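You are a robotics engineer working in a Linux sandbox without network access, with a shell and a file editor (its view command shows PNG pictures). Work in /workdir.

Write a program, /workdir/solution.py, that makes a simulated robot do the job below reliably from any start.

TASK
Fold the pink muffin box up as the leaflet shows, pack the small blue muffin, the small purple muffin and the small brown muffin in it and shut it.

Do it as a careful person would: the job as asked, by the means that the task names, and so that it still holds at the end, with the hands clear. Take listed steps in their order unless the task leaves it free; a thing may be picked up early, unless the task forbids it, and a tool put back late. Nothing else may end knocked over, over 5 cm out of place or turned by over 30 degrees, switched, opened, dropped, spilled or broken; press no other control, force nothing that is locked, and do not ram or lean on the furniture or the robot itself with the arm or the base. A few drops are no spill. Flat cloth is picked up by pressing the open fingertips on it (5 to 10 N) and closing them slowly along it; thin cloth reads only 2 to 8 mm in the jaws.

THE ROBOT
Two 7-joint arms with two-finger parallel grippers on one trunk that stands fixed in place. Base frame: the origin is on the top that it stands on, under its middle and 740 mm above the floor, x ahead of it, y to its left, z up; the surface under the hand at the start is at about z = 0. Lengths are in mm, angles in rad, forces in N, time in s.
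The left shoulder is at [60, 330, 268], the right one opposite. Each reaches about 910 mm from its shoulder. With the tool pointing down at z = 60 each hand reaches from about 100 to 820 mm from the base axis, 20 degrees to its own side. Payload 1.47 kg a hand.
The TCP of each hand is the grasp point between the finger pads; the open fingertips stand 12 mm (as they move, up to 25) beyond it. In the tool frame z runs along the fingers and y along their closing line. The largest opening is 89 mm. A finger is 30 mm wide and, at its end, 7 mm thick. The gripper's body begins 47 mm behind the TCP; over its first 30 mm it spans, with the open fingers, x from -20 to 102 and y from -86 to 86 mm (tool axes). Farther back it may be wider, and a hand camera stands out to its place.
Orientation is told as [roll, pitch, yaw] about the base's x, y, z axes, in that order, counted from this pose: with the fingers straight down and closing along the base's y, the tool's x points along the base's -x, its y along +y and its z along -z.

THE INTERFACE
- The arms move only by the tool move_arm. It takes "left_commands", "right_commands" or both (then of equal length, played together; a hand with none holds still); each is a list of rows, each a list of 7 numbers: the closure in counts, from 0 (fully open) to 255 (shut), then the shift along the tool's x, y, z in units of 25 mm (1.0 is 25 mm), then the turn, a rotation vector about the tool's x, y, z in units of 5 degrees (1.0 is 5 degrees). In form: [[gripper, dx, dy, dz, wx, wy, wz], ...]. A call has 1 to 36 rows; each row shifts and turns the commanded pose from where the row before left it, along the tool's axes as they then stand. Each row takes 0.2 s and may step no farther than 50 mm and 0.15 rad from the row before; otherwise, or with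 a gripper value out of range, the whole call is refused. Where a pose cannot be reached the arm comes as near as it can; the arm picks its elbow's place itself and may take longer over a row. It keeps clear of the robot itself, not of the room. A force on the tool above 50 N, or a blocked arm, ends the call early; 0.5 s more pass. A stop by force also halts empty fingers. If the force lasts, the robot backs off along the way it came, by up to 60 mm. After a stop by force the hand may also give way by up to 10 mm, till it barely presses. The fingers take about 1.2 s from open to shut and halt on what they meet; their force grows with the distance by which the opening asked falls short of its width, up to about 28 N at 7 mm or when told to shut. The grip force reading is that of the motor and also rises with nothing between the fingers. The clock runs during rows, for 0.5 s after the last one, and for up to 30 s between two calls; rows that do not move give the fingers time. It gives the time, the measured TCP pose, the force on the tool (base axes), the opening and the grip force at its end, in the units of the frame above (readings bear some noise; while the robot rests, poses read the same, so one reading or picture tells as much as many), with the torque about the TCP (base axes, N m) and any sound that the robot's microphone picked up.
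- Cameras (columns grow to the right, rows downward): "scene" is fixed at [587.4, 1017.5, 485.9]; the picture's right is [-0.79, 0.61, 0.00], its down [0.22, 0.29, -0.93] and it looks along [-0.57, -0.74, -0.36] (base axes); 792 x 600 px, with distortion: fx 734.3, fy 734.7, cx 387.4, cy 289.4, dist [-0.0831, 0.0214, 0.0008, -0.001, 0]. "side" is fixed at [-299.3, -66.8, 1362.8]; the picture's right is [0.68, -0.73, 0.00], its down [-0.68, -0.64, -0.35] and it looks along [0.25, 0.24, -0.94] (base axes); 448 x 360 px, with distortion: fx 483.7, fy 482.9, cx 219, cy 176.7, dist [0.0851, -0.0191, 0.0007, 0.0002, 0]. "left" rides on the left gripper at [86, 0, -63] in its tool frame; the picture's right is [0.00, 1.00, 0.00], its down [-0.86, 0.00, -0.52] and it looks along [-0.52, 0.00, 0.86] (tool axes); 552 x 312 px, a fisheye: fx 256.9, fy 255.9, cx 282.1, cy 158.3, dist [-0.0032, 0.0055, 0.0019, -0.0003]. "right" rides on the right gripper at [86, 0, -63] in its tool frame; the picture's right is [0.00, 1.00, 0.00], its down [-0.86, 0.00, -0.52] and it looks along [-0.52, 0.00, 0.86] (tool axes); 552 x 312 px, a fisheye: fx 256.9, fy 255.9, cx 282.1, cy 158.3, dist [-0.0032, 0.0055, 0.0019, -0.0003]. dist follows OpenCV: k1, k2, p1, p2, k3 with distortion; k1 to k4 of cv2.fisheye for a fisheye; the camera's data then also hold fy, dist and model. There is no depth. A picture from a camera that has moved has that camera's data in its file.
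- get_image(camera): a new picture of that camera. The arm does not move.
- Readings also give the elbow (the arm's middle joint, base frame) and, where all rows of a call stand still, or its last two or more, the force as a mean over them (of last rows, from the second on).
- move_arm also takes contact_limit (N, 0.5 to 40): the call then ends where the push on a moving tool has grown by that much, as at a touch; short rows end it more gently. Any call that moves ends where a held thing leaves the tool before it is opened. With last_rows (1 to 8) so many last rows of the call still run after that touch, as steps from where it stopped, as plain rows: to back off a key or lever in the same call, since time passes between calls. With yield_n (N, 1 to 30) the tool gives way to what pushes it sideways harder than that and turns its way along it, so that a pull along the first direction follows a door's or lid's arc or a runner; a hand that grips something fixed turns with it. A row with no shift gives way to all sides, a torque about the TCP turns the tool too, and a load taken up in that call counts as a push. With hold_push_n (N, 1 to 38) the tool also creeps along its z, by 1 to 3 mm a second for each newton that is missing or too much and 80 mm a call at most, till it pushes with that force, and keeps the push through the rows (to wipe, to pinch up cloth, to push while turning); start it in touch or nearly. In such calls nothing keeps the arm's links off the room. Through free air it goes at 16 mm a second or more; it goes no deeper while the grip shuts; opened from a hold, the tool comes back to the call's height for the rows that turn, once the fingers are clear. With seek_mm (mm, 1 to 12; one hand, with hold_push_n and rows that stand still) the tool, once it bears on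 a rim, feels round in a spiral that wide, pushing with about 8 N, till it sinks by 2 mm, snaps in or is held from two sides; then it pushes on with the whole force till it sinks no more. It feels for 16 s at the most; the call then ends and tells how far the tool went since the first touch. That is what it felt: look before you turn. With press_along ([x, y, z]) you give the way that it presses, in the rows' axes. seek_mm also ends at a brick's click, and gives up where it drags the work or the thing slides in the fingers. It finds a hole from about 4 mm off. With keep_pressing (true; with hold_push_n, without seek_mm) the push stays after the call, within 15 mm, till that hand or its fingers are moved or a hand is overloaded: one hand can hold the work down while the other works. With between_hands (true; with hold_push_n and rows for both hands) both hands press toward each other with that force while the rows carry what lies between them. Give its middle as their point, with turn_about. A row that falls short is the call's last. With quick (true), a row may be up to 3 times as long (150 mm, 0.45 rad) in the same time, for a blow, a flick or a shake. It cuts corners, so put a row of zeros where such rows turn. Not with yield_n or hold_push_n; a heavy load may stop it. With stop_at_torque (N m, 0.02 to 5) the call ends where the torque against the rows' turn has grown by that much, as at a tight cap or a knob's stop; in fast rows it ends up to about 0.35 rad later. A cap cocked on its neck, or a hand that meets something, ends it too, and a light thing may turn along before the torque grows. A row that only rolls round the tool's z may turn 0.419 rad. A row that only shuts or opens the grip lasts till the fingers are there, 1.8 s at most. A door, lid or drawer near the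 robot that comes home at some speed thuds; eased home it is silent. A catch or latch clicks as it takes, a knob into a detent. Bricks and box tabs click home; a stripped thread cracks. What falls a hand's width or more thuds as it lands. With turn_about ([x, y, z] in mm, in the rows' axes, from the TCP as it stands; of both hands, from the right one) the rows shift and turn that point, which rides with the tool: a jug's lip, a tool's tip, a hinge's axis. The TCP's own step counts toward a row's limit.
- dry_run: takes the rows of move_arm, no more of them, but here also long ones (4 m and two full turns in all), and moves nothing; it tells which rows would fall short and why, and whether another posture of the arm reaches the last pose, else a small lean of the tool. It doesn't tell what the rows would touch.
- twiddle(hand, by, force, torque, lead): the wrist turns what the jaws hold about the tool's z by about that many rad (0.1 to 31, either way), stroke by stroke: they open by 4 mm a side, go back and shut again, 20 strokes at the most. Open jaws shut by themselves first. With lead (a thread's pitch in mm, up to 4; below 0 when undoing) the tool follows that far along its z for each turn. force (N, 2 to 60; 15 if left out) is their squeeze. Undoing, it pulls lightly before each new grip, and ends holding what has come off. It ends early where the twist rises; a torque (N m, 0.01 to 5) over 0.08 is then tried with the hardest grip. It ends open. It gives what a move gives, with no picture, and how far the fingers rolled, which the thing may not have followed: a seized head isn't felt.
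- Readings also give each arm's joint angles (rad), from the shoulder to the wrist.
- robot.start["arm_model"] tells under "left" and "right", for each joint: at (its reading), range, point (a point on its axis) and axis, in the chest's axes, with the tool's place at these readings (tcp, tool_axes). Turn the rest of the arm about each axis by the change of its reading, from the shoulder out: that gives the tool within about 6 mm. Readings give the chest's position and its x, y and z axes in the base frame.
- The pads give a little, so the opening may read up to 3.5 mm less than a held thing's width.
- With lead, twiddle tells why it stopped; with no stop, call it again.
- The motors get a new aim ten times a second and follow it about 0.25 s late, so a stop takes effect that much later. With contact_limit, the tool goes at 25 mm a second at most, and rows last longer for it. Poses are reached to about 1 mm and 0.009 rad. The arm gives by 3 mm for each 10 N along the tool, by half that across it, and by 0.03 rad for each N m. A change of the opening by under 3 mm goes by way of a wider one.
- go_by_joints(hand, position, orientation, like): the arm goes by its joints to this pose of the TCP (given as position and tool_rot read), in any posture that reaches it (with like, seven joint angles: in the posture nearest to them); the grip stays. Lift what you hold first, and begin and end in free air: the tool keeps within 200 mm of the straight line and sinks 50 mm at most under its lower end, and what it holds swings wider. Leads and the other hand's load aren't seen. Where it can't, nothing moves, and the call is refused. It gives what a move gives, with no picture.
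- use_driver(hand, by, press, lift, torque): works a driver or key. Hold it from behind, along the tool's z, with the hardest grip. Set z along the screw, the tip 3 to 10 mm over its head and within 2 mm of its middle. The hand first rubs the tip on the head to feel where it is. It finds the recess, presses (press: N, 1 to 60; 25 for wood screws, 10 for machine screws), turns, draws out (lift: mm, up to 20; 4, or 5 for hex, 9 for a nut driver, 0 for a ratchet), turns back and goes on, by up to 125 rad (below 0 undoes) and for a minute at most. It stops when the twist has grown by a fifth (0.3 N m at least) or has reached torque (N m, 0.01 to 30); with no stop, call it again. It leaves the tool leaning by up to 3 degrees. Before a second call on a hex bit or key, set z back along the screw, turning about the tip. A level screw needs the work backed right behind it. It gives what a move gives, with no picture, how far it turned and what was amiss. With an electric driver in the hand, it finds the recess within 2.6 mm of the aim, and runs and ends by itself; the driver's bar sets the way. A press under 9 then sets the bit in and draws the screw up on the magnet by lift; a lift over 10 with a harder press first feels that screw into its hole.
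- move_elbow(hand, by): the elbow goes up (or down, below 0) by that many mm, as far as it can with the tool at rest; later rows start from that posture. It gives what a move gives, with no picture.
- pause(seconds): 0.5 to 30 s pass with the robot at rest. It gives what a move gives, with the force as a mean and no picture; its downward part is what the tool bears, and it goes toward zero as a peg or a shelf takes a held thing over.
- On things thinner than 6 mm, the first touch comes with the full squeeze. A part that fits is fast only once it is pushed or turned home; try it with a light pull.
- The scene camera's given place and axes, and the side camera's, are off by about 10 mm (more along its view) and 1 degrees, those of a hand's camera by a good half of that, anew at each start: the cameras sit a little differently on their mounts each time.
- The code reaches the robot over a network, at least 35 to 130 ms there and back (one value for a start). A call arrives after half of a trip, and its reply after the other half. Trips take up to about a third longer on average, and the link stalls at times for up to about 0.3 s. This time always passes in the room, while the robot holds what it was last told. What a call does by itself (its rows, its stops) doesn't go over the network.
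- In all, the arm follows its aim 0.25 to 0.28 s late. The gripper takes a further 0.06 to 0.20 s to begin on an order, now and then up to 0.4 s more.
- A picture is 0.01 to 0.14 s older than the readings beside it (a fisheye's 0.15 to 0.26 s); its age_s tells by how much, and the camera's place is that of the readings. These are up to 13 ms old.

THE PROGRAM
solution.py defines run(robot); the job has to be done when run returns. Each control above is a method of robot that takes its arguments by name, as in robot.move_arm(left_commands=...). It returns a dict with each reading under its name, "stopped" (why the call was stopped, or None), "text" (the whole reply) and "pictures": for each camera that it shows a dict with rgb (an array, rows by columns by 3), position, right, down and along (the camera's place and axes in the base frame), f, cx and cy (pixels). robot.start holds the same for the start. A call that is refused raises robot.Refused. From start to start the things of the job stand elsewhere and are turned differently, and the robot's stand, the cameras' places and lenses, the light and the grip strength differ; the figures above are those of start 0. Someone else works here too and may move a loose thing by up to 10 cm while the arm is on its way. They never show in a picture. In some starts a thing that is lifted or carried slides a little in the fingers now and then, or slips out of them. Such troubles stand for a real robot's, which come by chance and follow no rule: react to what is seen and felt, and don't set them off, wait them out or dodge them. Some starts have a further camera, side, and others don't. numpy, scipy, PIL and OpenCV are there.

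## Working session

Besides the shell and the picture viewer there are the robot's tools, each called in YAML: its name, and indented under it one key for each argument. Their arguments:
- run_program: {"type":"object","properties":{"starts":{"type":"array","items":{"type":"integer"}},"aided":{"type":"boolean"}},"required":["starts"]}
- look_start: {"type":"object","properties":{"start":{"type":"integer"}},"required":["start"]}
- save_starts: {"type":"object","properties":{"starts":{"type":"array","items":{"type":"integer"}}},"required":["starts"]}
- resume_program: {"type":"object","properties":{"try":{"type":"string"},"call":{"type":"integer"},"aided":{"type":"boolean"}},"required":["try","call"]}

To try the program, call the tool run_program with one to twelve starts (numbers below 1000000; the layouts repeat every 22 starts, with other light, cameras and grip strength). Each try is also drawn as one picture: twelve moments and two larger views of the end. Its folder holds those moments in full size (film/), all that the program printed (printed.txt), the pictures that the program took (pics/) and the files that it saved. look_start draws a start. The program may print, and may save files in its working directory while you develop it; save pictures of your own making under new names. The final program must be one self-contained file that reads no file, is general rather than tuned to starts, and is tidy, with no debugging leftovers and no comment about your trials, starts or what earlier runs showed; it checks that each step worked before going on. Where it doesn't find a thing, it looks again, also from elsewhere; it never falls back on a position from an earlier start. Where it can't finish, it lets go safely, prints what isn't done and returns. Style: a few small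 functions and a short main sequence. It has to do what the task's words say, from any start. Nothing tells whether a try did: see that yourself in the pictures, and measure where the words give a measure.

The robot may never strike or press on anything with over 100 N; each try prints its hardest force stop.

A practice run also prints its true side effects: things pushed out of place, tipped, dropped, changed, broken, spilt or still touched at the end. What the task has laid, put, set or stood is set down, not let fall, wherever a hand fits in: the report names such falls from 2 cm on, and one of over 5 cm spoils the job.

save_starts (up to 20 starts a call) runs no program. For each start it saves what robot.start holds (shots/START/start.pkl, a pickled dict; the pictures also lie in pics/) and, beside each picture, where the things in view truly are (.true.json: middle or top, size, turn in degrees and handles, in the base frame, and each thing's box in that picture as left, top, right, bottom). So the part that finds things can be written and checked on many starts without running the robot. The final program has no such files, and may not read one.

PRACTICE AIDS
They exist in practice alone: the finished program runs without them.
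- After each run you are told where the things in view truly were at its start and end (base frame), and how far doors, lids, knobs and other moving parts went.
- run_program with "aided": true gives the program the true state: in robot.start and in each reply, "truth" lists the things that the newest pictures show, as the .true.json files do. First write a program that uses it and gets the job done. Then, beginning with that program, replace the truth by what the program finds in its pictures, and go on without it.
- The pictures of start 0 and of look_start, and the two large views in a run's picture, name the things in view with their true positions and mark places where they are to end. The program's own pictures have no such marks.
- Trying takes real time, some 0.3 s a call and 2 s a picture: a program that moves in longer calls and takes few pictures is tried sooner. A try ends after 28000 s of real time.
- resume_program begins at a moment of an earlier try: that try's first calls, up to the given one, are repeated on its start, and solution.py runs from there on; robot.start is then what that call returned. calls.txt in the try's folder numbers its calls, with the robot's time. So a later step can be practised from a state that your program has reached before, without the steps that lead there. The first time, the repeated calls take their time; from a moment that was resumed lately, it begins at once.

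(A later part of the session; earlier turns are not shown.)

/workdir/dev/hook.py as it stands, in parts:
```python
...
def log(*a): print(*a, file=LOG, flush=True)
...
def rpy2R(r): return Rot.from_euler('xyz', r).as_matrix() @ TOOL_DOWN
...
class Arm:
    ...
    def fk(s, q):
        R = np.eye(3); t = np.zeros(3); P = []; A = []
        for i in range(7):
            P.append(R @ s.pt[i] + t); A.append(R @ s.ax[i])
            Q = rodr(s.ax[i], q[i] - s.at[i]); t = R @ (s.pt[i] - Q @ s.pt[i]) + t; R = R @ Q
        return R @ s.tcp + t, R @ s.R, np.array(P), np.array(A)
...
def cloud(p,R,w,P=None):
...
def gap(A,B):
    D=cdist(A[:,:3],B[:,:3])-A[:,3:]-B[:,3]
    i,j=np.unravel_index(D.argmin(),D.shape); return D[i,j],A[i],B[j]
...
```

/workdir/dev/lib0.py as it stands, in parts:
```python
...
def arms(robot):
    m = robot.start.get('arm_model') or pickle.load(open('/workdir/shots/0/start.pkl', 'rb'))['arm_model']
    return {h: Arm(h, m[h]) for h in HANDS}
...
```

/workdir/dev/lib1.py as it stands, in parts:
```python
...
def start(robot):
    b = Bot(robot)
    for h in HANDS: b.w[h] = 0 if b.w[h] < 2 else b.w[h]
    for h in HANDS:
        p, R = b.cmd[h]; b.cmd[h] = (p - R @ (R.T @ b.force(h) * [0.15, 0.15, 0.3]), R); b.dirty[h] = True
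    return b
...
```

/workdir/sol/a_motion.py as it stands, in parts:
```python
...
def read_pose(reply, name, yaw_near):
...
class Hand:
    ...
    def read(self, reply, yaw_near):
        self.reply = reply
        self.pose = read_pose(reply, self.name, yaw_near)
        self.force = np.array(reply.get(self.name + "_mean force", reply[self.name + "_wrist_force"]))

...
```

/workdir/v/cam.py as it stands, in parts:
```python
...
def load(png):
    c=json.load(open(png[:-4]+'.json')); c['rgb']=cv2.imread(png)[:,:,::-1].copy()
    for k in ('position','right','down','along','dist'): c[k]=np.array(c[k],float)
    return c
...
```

```bash
cd /workdir; cat dev/fake.py; cat > /tmp/g.py <<'E'
import pickle,sys,numpy as np,os
os.chdir('/tmp')
exec(open('/workdir/sol/a_motion.py').read()); exec(open('/workdir/dev/hook.py').read())
def recs(run):
    with open(f'/workdir/runs/{run}/rec.pkl','rb') as f:
        while True:
            try: yield pickle.load(f)
            except EOFError: return
m=pickle.load(open('/workdir/shots/0/start.pkl','rb'))['arm_model']; arms={h:Arm(h,m[h]) for h in HANDS}
run=sys.argv[1]
for n,r in recs(run):
    if str(n) in sys.argv[2:] and 'left_position' in r:
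        C={}
        for h in HANDS:
            q=np.array(r[h+'_joint angles']); P=arms[h].fk(q)[2]; C[h]=cloud(np.array(r[h+'_position']),rpy2R(r[h+'_tool_rot']),r[h+'_grip_width'],P)
            print(n,h,np.degrees(q).round(),'elbow',r[h+'_elbow'],'wrist',P[5].round(),read_pose(r,h,0).round())
        print('  gap',gap(C['left'],C['right']))
E
cp /tmp/g.py dev/gap.py; python3 dev/gap.py 049_start0 273; python3 dev/gap.py 049_start6 275 276; python3 dev/gap.py 049_start9 97 122 126;python3 dev/gap.py 049_start7 14
```

```text
"""kinematic stand-in: python3 dev/fake.py cx cy [rec.pkl to take the start from]"""
import sys, os, pickle, runpy, numpy as np
os.environ['FAKE']='1'; os.makedirs('/tmp/fake', exist_ok=True); os.chdir('/tmp/fake')
S = runpy.run_path('/workdir/solution.py'); globals().update({k: S[k] for k in ('Rot','rpy2R','R2rpy','Arm','HANDS','cloud','log','tool_axes')})
def RD(a,b,c): return tool_axes([0,0,0,c,0,0])
class Fake:
    Refused = RuntimeError
    def __init__(s):
        st = pickle.load(open('/workdir/shots/0/start.pkl', 'rb')); s.A = {h: Arm(h, st['arm_model'][h]) for h in HANDS}
        import json,glob
        st = pickle.load(open('/workdir/shots/%s/start.pkl' % sys.argv[1], 'rb')); T = {}
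        for j in glob.glob('/workdir/shots/%s/pics/*.true.json' % sys.argv[1]):
            x = json.load(open(j))
            for t in (x if isinstance(x, list) else x['things']): T[t['name']] = t
        s.things = [t for n, t in T.items() if n.startswith('small') or 'leaflet' in n]; s.box = T['pink muffin box']['centre'][:2]; s.B = T['box leaflet']['centre'][1] < 0
        s.P = {h: (np.array(st[h + '_position']), rpy2R(st[h + '_tool_rot'])) for h in HANDS}
        if len(sys.argv) > 3:
            f = open(sys.argv[3], 'rb')
            try:
                while 1: r = pickle.load(f)[1]; s.P = {h: (np.array(r[h + '_position']), rpy2R(r[h + '_tool_rot'])) for h in HANDS} if 'left_position' in r else s.P
            except EOFError: pass
        s.q = {h: np.array(st[h + '_joint angles']) for h in HANDS}; s.w = {h: 0 for h in HANDS}; s.t = 0
        s.start = s.reply(); s.start['pictures'] = {}; s.start['arm_model'] = st['arm_model']
    def reply(s, F=0):
        r = dict(stopped=None, text='', clock=s.t, pictures={}, truth=[dict(name='pink muffin box', centre=[*s.box, 2], yaw=180, tilt=0)] + s.things)
        for h in HANDS:
            r.update({h + '_position': s.P[h][0].copy(), h + '_tool_rot': R2rpy(s.P[h][1]), h + '_wrist_force': np.array([0, 0, max(F * 0.6, 1.6)]), h + '_grip_width': 52 if abs(s.w[h] - 46) < 0.01 else max(s.w[h], 7.5), h + '_joint angles': s.q[h].copy(), h + '_elbow': s.A[h].fk(s.q[h])[2][3], h + '_moment': np.zeros(3), h+'_grip_force': 0})
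        return r
    def move_arm(s, left_commands=None, right_commands=None, **kw):
        for h, rows in zip(HANDS, (left_commands, right_commands)):
            if not rows: continue
            assert len(rows) <= 36; worst = {}
            for r in rows:
                p, R = s.P[h]; d = np.array(r[1:4]) * 25; w = np.radians(np.array(r[4:]) * 5)
                assert np.linalg.norm(d) <= 50 * (1 + 2 * ('quick' in kw)) and (np.linalg.norm(w) <= 0.15 * (1 + 2 * ('quick' in kw)) or np.linalg.norm(w[:2]) < 1e-6), r
                if 'contact_limit' in kw and ((R @ d)[2] < -1 and (p + R @ [0, 0, S['tip_reach'](s.w[h])])[2] < 1 or (R @ d)[2] < -1 and r is rows[-1] or abs((R @ d)[2]) < 1 and r is rows[min(6, len(rows) - 1)]):
                    r = s.reply(); r['stopped'] = 'stopped in row 1: the force on the tool changed by as much as was asked'; return r
                s.P[h] = (p + R @ d, R @ Rot.from_rotvec(w).as_matrix()); s.w[h] = 88.9 * (1 - r[0] / 255)
                A = s.A[h]; q = s.q[h] = A.ik(s.q[h], *s.P[h], q0=s.q[h] * [1, 1, 0, 1, 1, 1, 1], k=0.05, it=20)
                C = cloud(*s.P[h], s.w[h], A.fk(q)[2]); W = np.vstack([C[:-40], C[-32:-24]])
                P, X = A.fk(q)[2:]; K = P[4] + X[4] * ((P[3] - P[4]) @ X[4])
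                m = np.degrees(np.minimum(q - A.rng[:, 0], A.rng[:, 1] - q))
                for k, v in (('joint%d' % (m.argmin() + 1), m.min() - (15 if m.argmin() != 3 else 4)), ('column', (np.hypot(*(W[:, :2] - A.pt[0][:2]).T) - W[:, 3]).min() - 85), ('pole', (np.hypot(*W[:, :2].T) - W[:, 3]).min() - 75), ('wall', K[1] + 352 + 300 * s.B), ('far', 3 - np.linalg.norm(A.fk(q)[0] - s.P[h][0]))):
                    if v < worst.get(k, 0): worst[k] = round(v)
            if 'press_along' in kw:
                p, R = s.P[h]; s.P[h] = (p + R @ np.array(kw['press_along']) * kw['hold_push_n'] * 0.2, R) if 0 else (p, R)
            if worst: log('  WARN', h, worst)
        s.t += 0.5 + 0.2 * len(left_commands or right_commands)
        return s.reply(kw.get('hold_push_n', 0))
    def go_by_joints(s, hand, position, orientation, like):
        s.P[hand] = (np.array(position), rpy2R(orientation)); s.q[hand] = np.array(like); return s.reply()
    def get_image(s, camera=0): return s.reply()
    def pause(s, seconds): return s.reply()
S['Hand'].press = lambda *a, **k: True
f = Fake(); S['run'](f); print('time', round(f.t))
L = open('log.txt').read().split('\n')
for i, l in enumerate(L):
    if 'WARN' in l or 'GAP' in l or 'TROUBLE' in l: print(l[:110], '>>', next((x for x in L[i:] if x.startswith('#')), '')[:40])
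273 left [-86. -34. 119. 127.  46.  65.   1.] elbow [92.5, 140.7, 497.7] wrist [367.  75. 288.] [349.  71.  30. 179.  21.   0.   0.]
273 right [ 36. -15.  29. 148.  10.  45.  37.] elbow [20.8, -328.1, 563.1] wrist [168. -69. 375.] [ 209.   -4.  129. -159.   -0.   -0.    0.]
  gap (np.float64(7.700908797436469), array([249.4, 104. , 377.4,  58. ]), array([208.4,  -4.2, 376.1,  50. ]))
275 left [-15.  27.  51. 130. -11.  50.  44.] elbow [225.4, 332.4, 513.5] wrist [388. 125. 280.] [ 351.   70.   30. -180.   21.    1.    0.]
275 right [ 27. -12.  42. 145.  12.  44.  60.] elbow [21.6, -307.8, 566.3] wrist [157. -48. 371.] [196.  19. 124. 180.  -0.  -0.   0.]
  gap (np.float64(57.50550110127969), array([345.3,  53.3, 155.6,   0. ]), array([305.5,  32.3, 191.5,   0. ]))
276 left [-15.  27.  51. 130. -11.  50.  44.] elbow [225.4, 332.4, 513.5] wrist [387. 125. 280.] [ 351.   70.   30. -180.   21.    1.    0.]
276 right [ 25.   9.  42. 149. -13.  26.  78.] elbow [119.3, -262.2, 553.4] wrist [180. -55. 276.] [ 196.   19.   29. -180.    0.    0.    0.]
  gap (np.float64(31.263999803740504), array([329.3,  52.9, 113.5,   0. ]), array([305.7,  33.2, 107.9,   0. ]))
97 left [  6.  24.  34. 127.   0.  50.  39.] elbow [216.7, 283.5, 518.9] wrist [383.  88. 281.] [351.  38.  30. 180.  21.   0.   0.]
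97 right [ 15. -26.  54. 151.  28.  49.  47.] elbow [-46.8, -314.8, 546.8] wrist [133. -69. 371.] [184. -14. 124. 180.   0.   0.   0.]
  gap (np.float64(65.1764251405132), array([344.7,  21.4, 155.7,   0. ]), array([294.2,  -0.2, 190.9,   0. ]))
122 left [  6.  24.  34. 126.   0.  49.  39.] elbow [216.5, 285.6, 515.8] wrist [383.  88. 282.] [ 352.   38.   30. -180.   21.    0.    0.]
122 right [-59.  31. 129. 148. -29.  56.  91.] elbow [159.7, -413.3, 534.2] wrist [189. -92. 400.] [186. -15. 154. 180.   0.  -0.   0.]
  gap (np.float64(69.25218595361527), array([383.4,  88.4, 281.9,  58. ]), array([296.8,  -1.7, 257.8,   0. ]))
126 left [ -7. -10.  29. 133.  12.  77.  16.] elbow [59.4, 303.8, 564.1] wrist [367. 194. 436.] [ 343.  174.  179. -180.   22.    0.    0.]
126 right [-61.  31. 123. 147. -31.  56.  85.] elbow [162.6, -422.1, 535.4] wrist [ 226. -105.  396.] [ 231.  -30.  149. -180.    0.    0.    0.]
  gap (np.float64(127.33311187919591), array([336.9, 122.5, 232.4,   0. ]), array([266.8,  16.8, 243.9,   0. ]))
14 left [ 85.  26. -13.  87.   6.  68.  76.] elbow [86.3, 157.0, 509.7] wrist [ 195. -170.  452.] [ 221. -241.  205. -175.    0.   -0.   35.]
14 right [ -41.  -15.    9.  118.    2.   77. -169.] elbow [45.1, -305.4, 567.2] wrist [ 338. -498.  562.] [ 401. -539.  316.  -45.    0.    0.    0.]
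  gap (np.float64(26.818879884906238), array([ 173.1, -263.8,  275.1,    0. ]), array([  98.7, -265.8,  267.8,   48. ]))
```

```bash
cd /workdir; cat > dev/qq.py <<'E'
import pickle,sys,numpy as np,re
def recs(run):
    with open(f'/workdir/runs/{run}/rec.pkl','rb') as f:
        while True:
            try: yield pickle.load(f)
            except EOFError: return
for run in sys.argv[1:]:
    tags={int(l.split()[0][1:]):l.split()[1] for l in open(f'/workdir/runs/{run}/log.txt') if l.startswith('#')}
    print('==',run)
    for h in ('left','right'):
        last=0; out=''
        for n,r in recs(run):
            if h+'_joint angles' in r:
                q=np.degrees(r[h+'_joint angles'])
                if abs(q[2]-last)>22: out+=' %d%s:%.0f/%.0f'%(n,tags[n][:7],q[2],q[1]); last=q[2]
        print(h,out)
E
python3 dev/qq.py 049_start0 049_start6 049_start9 049_start3 049_start12; python3 -c "
import pickle,numpy as np
m=pickle.load(open('shots/0/start.pkl','rb'))['arm_model']; print(np.degrees(m['left']['range']).round()); print(m['left']['point']); print(m['left']['axis']); print(m['left']['at']);print(m['right']['axis'])"
```

```text
== 049_start0
left  44swing_t:50/-12 52fold_be:27/-23 53touch_d:55/9 78fold_be:8/-43 80see:54/12 160fold_fr:28/-30 182pull_fr:60/-8 187roll_in:24/-4 228carry:50/2 235touch_d:99/-17 263rise:49/-24 264fold_be:19/-53 266see:66/-27 268fold_be:104/-20
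right  57fold_be:24/18 79park:-2/-9 96fold_be:47/-23 123look:24/-10 210park:-7/-9 256lift_pa:15/27 265park:-14/-9 273fold_be:29/-15
== 049_start6
left  41swing_t:48/-13 75fold_be:16/-55 77see:59/15 161fold_fr:31/-29 234see:61/-21 237touch_d:99/-14 265rise:40/-21 266fold_be:12/-53 268see:55/-16 315touch_d:106/-25 336rise:72/-28 340raise_b:36/-39 361swing_t:-0/-49 366swing_t:37/-25 371swing_t:5/-45 376swing_t:31/-43 394shut_li:-3/-21 409see:32/-23
right  28touch_d:22/19 93fold_be:56/-27 100come_ba:79/7 114swing:101/8 118fold_pa:69/12 121fold_pa:42/-19 125park:12/-9 135fold_ea:37/0 213touch_d:60/13 220lock_ta:16/-16 267park:-7/-9 275fold_be:42/-12 311park:7/-9 319fold_fl:43/-22 356park:17/-9
== 049_start9
left  46swing_t:48/-13 54fold_be:21/-24 55touch_d:53/8 78rise:30/-17 79fold_be:-1/-37 81see:41/7
right  29touch_d:25/20 97fold_be:54/-26 98lift_pa:76/6 109come_ba:107/-5 122rise:129/31
== 049_start3
left  1rise:-23/-32 9push_le:10/27 12see:-13/19 166fold_ea:11/11 213roll_in:-16/15 247carry:9/53 409see:-14/7 428restore:10/22 434restore:-23/-46
right  5push_le:-25/-17 7push_le:-53/-30 80come_ba:-31/19 91fold_pa:-53/-3 111fold_be:7/-45 137look:-25/-26 138park:-57/-14 146fold_ba:-27/-31 220lock_ta:6/-41 229lock_ta:-31/-33 233park:-64/-17 262lift_pa:-28/16 281park:-61/-16 298fold_be:-1/-43 328look:-25/-33 329park:-50/-12 337fold_fl:-15/-17 366raise_b:12/2 368raise_b:-37/1 369sweep_l:-3/-9 371raise_b:-28/-20 414sweep_l:2/-0 425park:-27/-8
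== 049_start12
left  36see:-24/33 73carry:2/30 259pick_mu:-20/-18 297restore:6/20 303restore:-21/-45
right  1rise:-48/-35 30park:-78/-43 44lift_pa:-114/-36 67fold_pa:-69/-15 87fold_be:-1/-45 113look:-32/-28 114park:-67/-20 131fold_be:-94/-13 132lift_pa:-123/-27 168lift_pa:-99/57 194fold_pa:-125/59 207lift_pa:-87/59 222fold_pa:-112/49 233raise_b:-88/44 237raise_b:-121/-3 283sweep_l:-93/34 294park:-116/18 307restore:-139/28
[[-175.  175.]
 [-116.  118.]
 [-175.  175.]
 [  -3.  181.]
 [-175.  175.]
 [ -95.  178.]
 [-175.  175.]]
[[60.0, 330.0, 0.0], [60.0, 330.0, 0.0], [57.8, 254.4, 283.1], [58.8, 305.1, 296.7], [66.6, 654.4, 262.0], [66.6, 654.4, 262.0], [68.3, 730.4, 165.0]]
[[0.0, 0.0, -1.0], [-0.9996, 0.0297, 0.0], [0.0077, 0.2582, -0.9661], [-0.9998, 0.022, -0.0021], [-0.0215, -0.9486, 0.3158], [-0.9997, 0.0227, 0.0], [0.0, -0.0001, 1.0]]
[-1.54113, -0.26128, -0.00803, 2.15339, -0.00227, 1.24948, 1.59349]
[[0.0, 0.0, 1.0], [-0.709, 0.7052, 0.0], [0.0666, 0.0669, 0.9955], [-0.7613, 0.6484, 0.0073], [0.6068, 0.7164, -0.3443], [-0.7631, 0.6463, -0.0001], [0.0001, 0.0, -1.0]]
```

```bash
cd /workdir; grep -n "LW" runs/049_start0/log.txt | cut -c1-150 | tail -8; grep -n "go_by_joints" dev/*.py | head -5; python3 - <<'E'
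import json,glob
for s in range(20):
    T={}
    for j in glob.glob(f'/workdir/shots/{s}/pics/*.true.json'):
        x=json.load(open(j))
        for t in (x if isinstance(x,list) else x['things']): T[t['name']]=t
    b=T['pink muffin box']; p=T.get('long platter'); l=T['box leaflet']
    print(s,b['centre'][:2],round(b['yaw']%360-180),'platter',p and (p['centre'][:2],p['yaw']),'leaf',l['centre'][:2],l['yaw'],[ (n.split()[1][:2],*map(int,t['centre'][:2])) for n,t in T.items() if n.startswith('small')], [n for n in T if not any(k in n for k in('box','small','platter'))], len(glob.glob(f'/workdir/shots/{s}/pics/*.png')))
E
```

```text
266:#253 swing R[459.1 13.9 3.6] w0 row 14: TOUCH | LW29
267:#254 swing R[458.8 14.1 3.6] w0 F[ 4 -1 2] | LW30
269:#255 swing R[440.4 14. 21.8] w0 F[4 0 0] | LW65
271:#256 lift_panel R[428.9 13.2 30.9] w0 F[ 2 1 -1] | LW78
272:#257 fold_panel R[465.2 11.7 34.3] w0 | LW37
274:#259 fold_panel R[376. 14.6 10.2] w0 F[3 0 3] | B(336,228 y-1.0) LFE87 LW166
275:#260 fold_panel R[374.8 14.4 7.5] w0 F[3 1 5] | LW172
276:#261 fold_panel R[442.3 13.1 29.1] w0 | B(336,227 y-1.0) LW72
dev/fake.py:50:    def go_by_joints(s, hand, position, orientation, like):
dev/lib0.py:155:    b.last = b.r.go_by_joints(hand=h, position=[float(x) for x in p], orientation=[float(x) for x in R2rpy(R)], like=[float(x) for x in q]); b.n += 1; keep(b.n, b.last)
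0 [194.0, 155.0] -4 platter ([123.0, 501.0], 69.0) leaf [417.0, 121.0] -92.0 [('bl', 206, 473), ('pu', 121, 497), ('br', 42, 537)] ['folded blue t-shirt', 'folded navy t-shirt'] 4
1 [126.0, 154.0] -14 platter ([264.0, 517.0], -147.0) leaf [396.0, 110.0] -89.0 [('bl', 213, 589), ('pu', 268, 519), ('br', 309, 441)] ['folded blue t-shirt', 'folded navy t-shirt'] 4
2 [125.0, 153.0] -12 platter ([194.0, 547.0], -128.0) leaf [403.0, 149.0] -101.0 [('bl', 122, 599), ('pu', 196, 550), ('br', 260, 489)] ['folded blue t-shirt', 'folded navy t-shirt'] 4
3 [74.0, -149.0] -6 platter ([186.0, 189.0], -97.0) leaf [336.0, -176.0] -89.0 [('bl', 98, 196), ('pu', 187, 193), ('br', 273, 174)] [] 4
4 [162.0, 118.0] 12 platter ([169.0, 534.0], 129.0) leaf [425.0, 66.0] -89.0 [('bl', 234, 593), ('pu', 171, 531), ('br', 98, 481)] ['folded blue t-shirt', 'folded navy t-shirt'] 4
5 [133.0, -162.0] -2 platter ([156.0, 136.0], -83.0) leaf [411.0, -202.0] -91.0 [('bl', 69, 122), ('pu', 156, 140), ('br', 244, 142)] ['folded blue t-shirt'] 4
6 [152.0, 137.0] 16 platter ([190.0, 516.0], -107.0) leaf [423.0, 119.0] -77.0 [('bl', 105, 538), ('pu', 191, 520), ('br', 273, 487)] ['folded blue t-shirt', 'folded navy t-shirt'] 4
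7 [161.0, -194.0] 0 platter ([287.0, 183.0], 115.0) leaf [403.0, -168.0] -93.0 [('bl', 365, 224), ('pu', 289, 179), ('br', 205, 150)] [] 4
8 [130.0, -174.0] 1 platter ([274.0, 206.0], -71.0) leaf [419.0, -168.0] -85.0 [('bl', 192, 174), ('pu', 273, 210), ('br', 359, 231)] [] 4
9 [138.0, 141.0] -6 platter ([139.0, 553.0], -101.0) leaf [416.0, 230.0] -96.0 [('bl', 52, 567), ('pu', 139, 557), ('br', 224, 533)] ['folded blue t-shirt', 'folded navy t-shirt'] 4
10 [123.0, 125.0] 0 platter ([150.0, 529.0], 47.0) leaf [384.0, 133.0] -92.0 [('bl', 216, 472), ('pu', 147, 526), ('br', 88, 593)] ['folded blue t-shirt'] 4
11 [169.0, 107.0] 6 platter ([158.0, 544.0], 82.0) leaf [428.0, 69.0] -81.0 [('bl', 245, 535), ('pu', 157, 540), ('br', 71, 560)] ['folded blue t-shirt', 'folded navy t-shirt'] 4
12 [170.0, -159.0] -11 platter ([282.0, 156.0], 108.0) leaf [418.0, -223.0] -100.0 [('bl', 365, 186), ('pu', 284, 152), ('br', 197, 133)] [] 4
13 [144.0, 139.0] -8 platter ([149.0, 516.0], -70.0) leaf [384.0, 42.0] -89.0 [('bl', 68, 481), ('pu', 148, 519), ('br', 233, 542)] ['folded blue t-shirt', 'folded navy t-shirt'] 4
14 [159.0, 117.0] -9 platter ([133.0, 553.0], -61.0) leaf [430.0, 196.0] -90.0 [('bl', 58, 506), ('pu', 131, 556), ('br', 212, 592)] ['folded blue t-shirt', 'folded navy t-shirt'] 4
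15 [144.0, -157.0] -3 platter None leaf [408.0, -190.0] -91.0 [('bl', 239, 170), ('pu', 256, 257), ('br', 289, 339)] ['folded blue t-shirt', 'folded navy t-shirt'] 4
16 [122.0, -170.0] -14 platter ([209.0, 219.0], 5.0) leaf [388.0, -192.0] -85.0 [('bl', 221, 132), ('pu', 205, 219), ('br', 206, 307)] ['folded blue t-shirt'] 4
17 [132.0, 124.0] -6 platter ([171.0, 512.0], 94.0) leaf [386.0, 157.0] -89.0 [('bl', 258, 522), ('pu', 171, 508), ('br', 83, 509)] ['folded blue t-shirt'] 4
18 [134.0, 132.0] -5 platter ([192.0, 525.0], -103.0) leaf [385.0, 162.0] -89.0 [('bl', 105, 541), ('pu', 193, 529), ('br', 277, 502)] ['folded blue t-shirt', 'folded navy t-shirt'] 4
19 [150.0, 98.0] -3 platter ([183.0, 553.0], 126.0) leaf [418.0, 137.0] -85.0 [('bl', 252, 609), ('pu', 185, 550), ('br', 110, 505)] ['folded blue t-shirt', 'folded navy t-shirt'] 4
```

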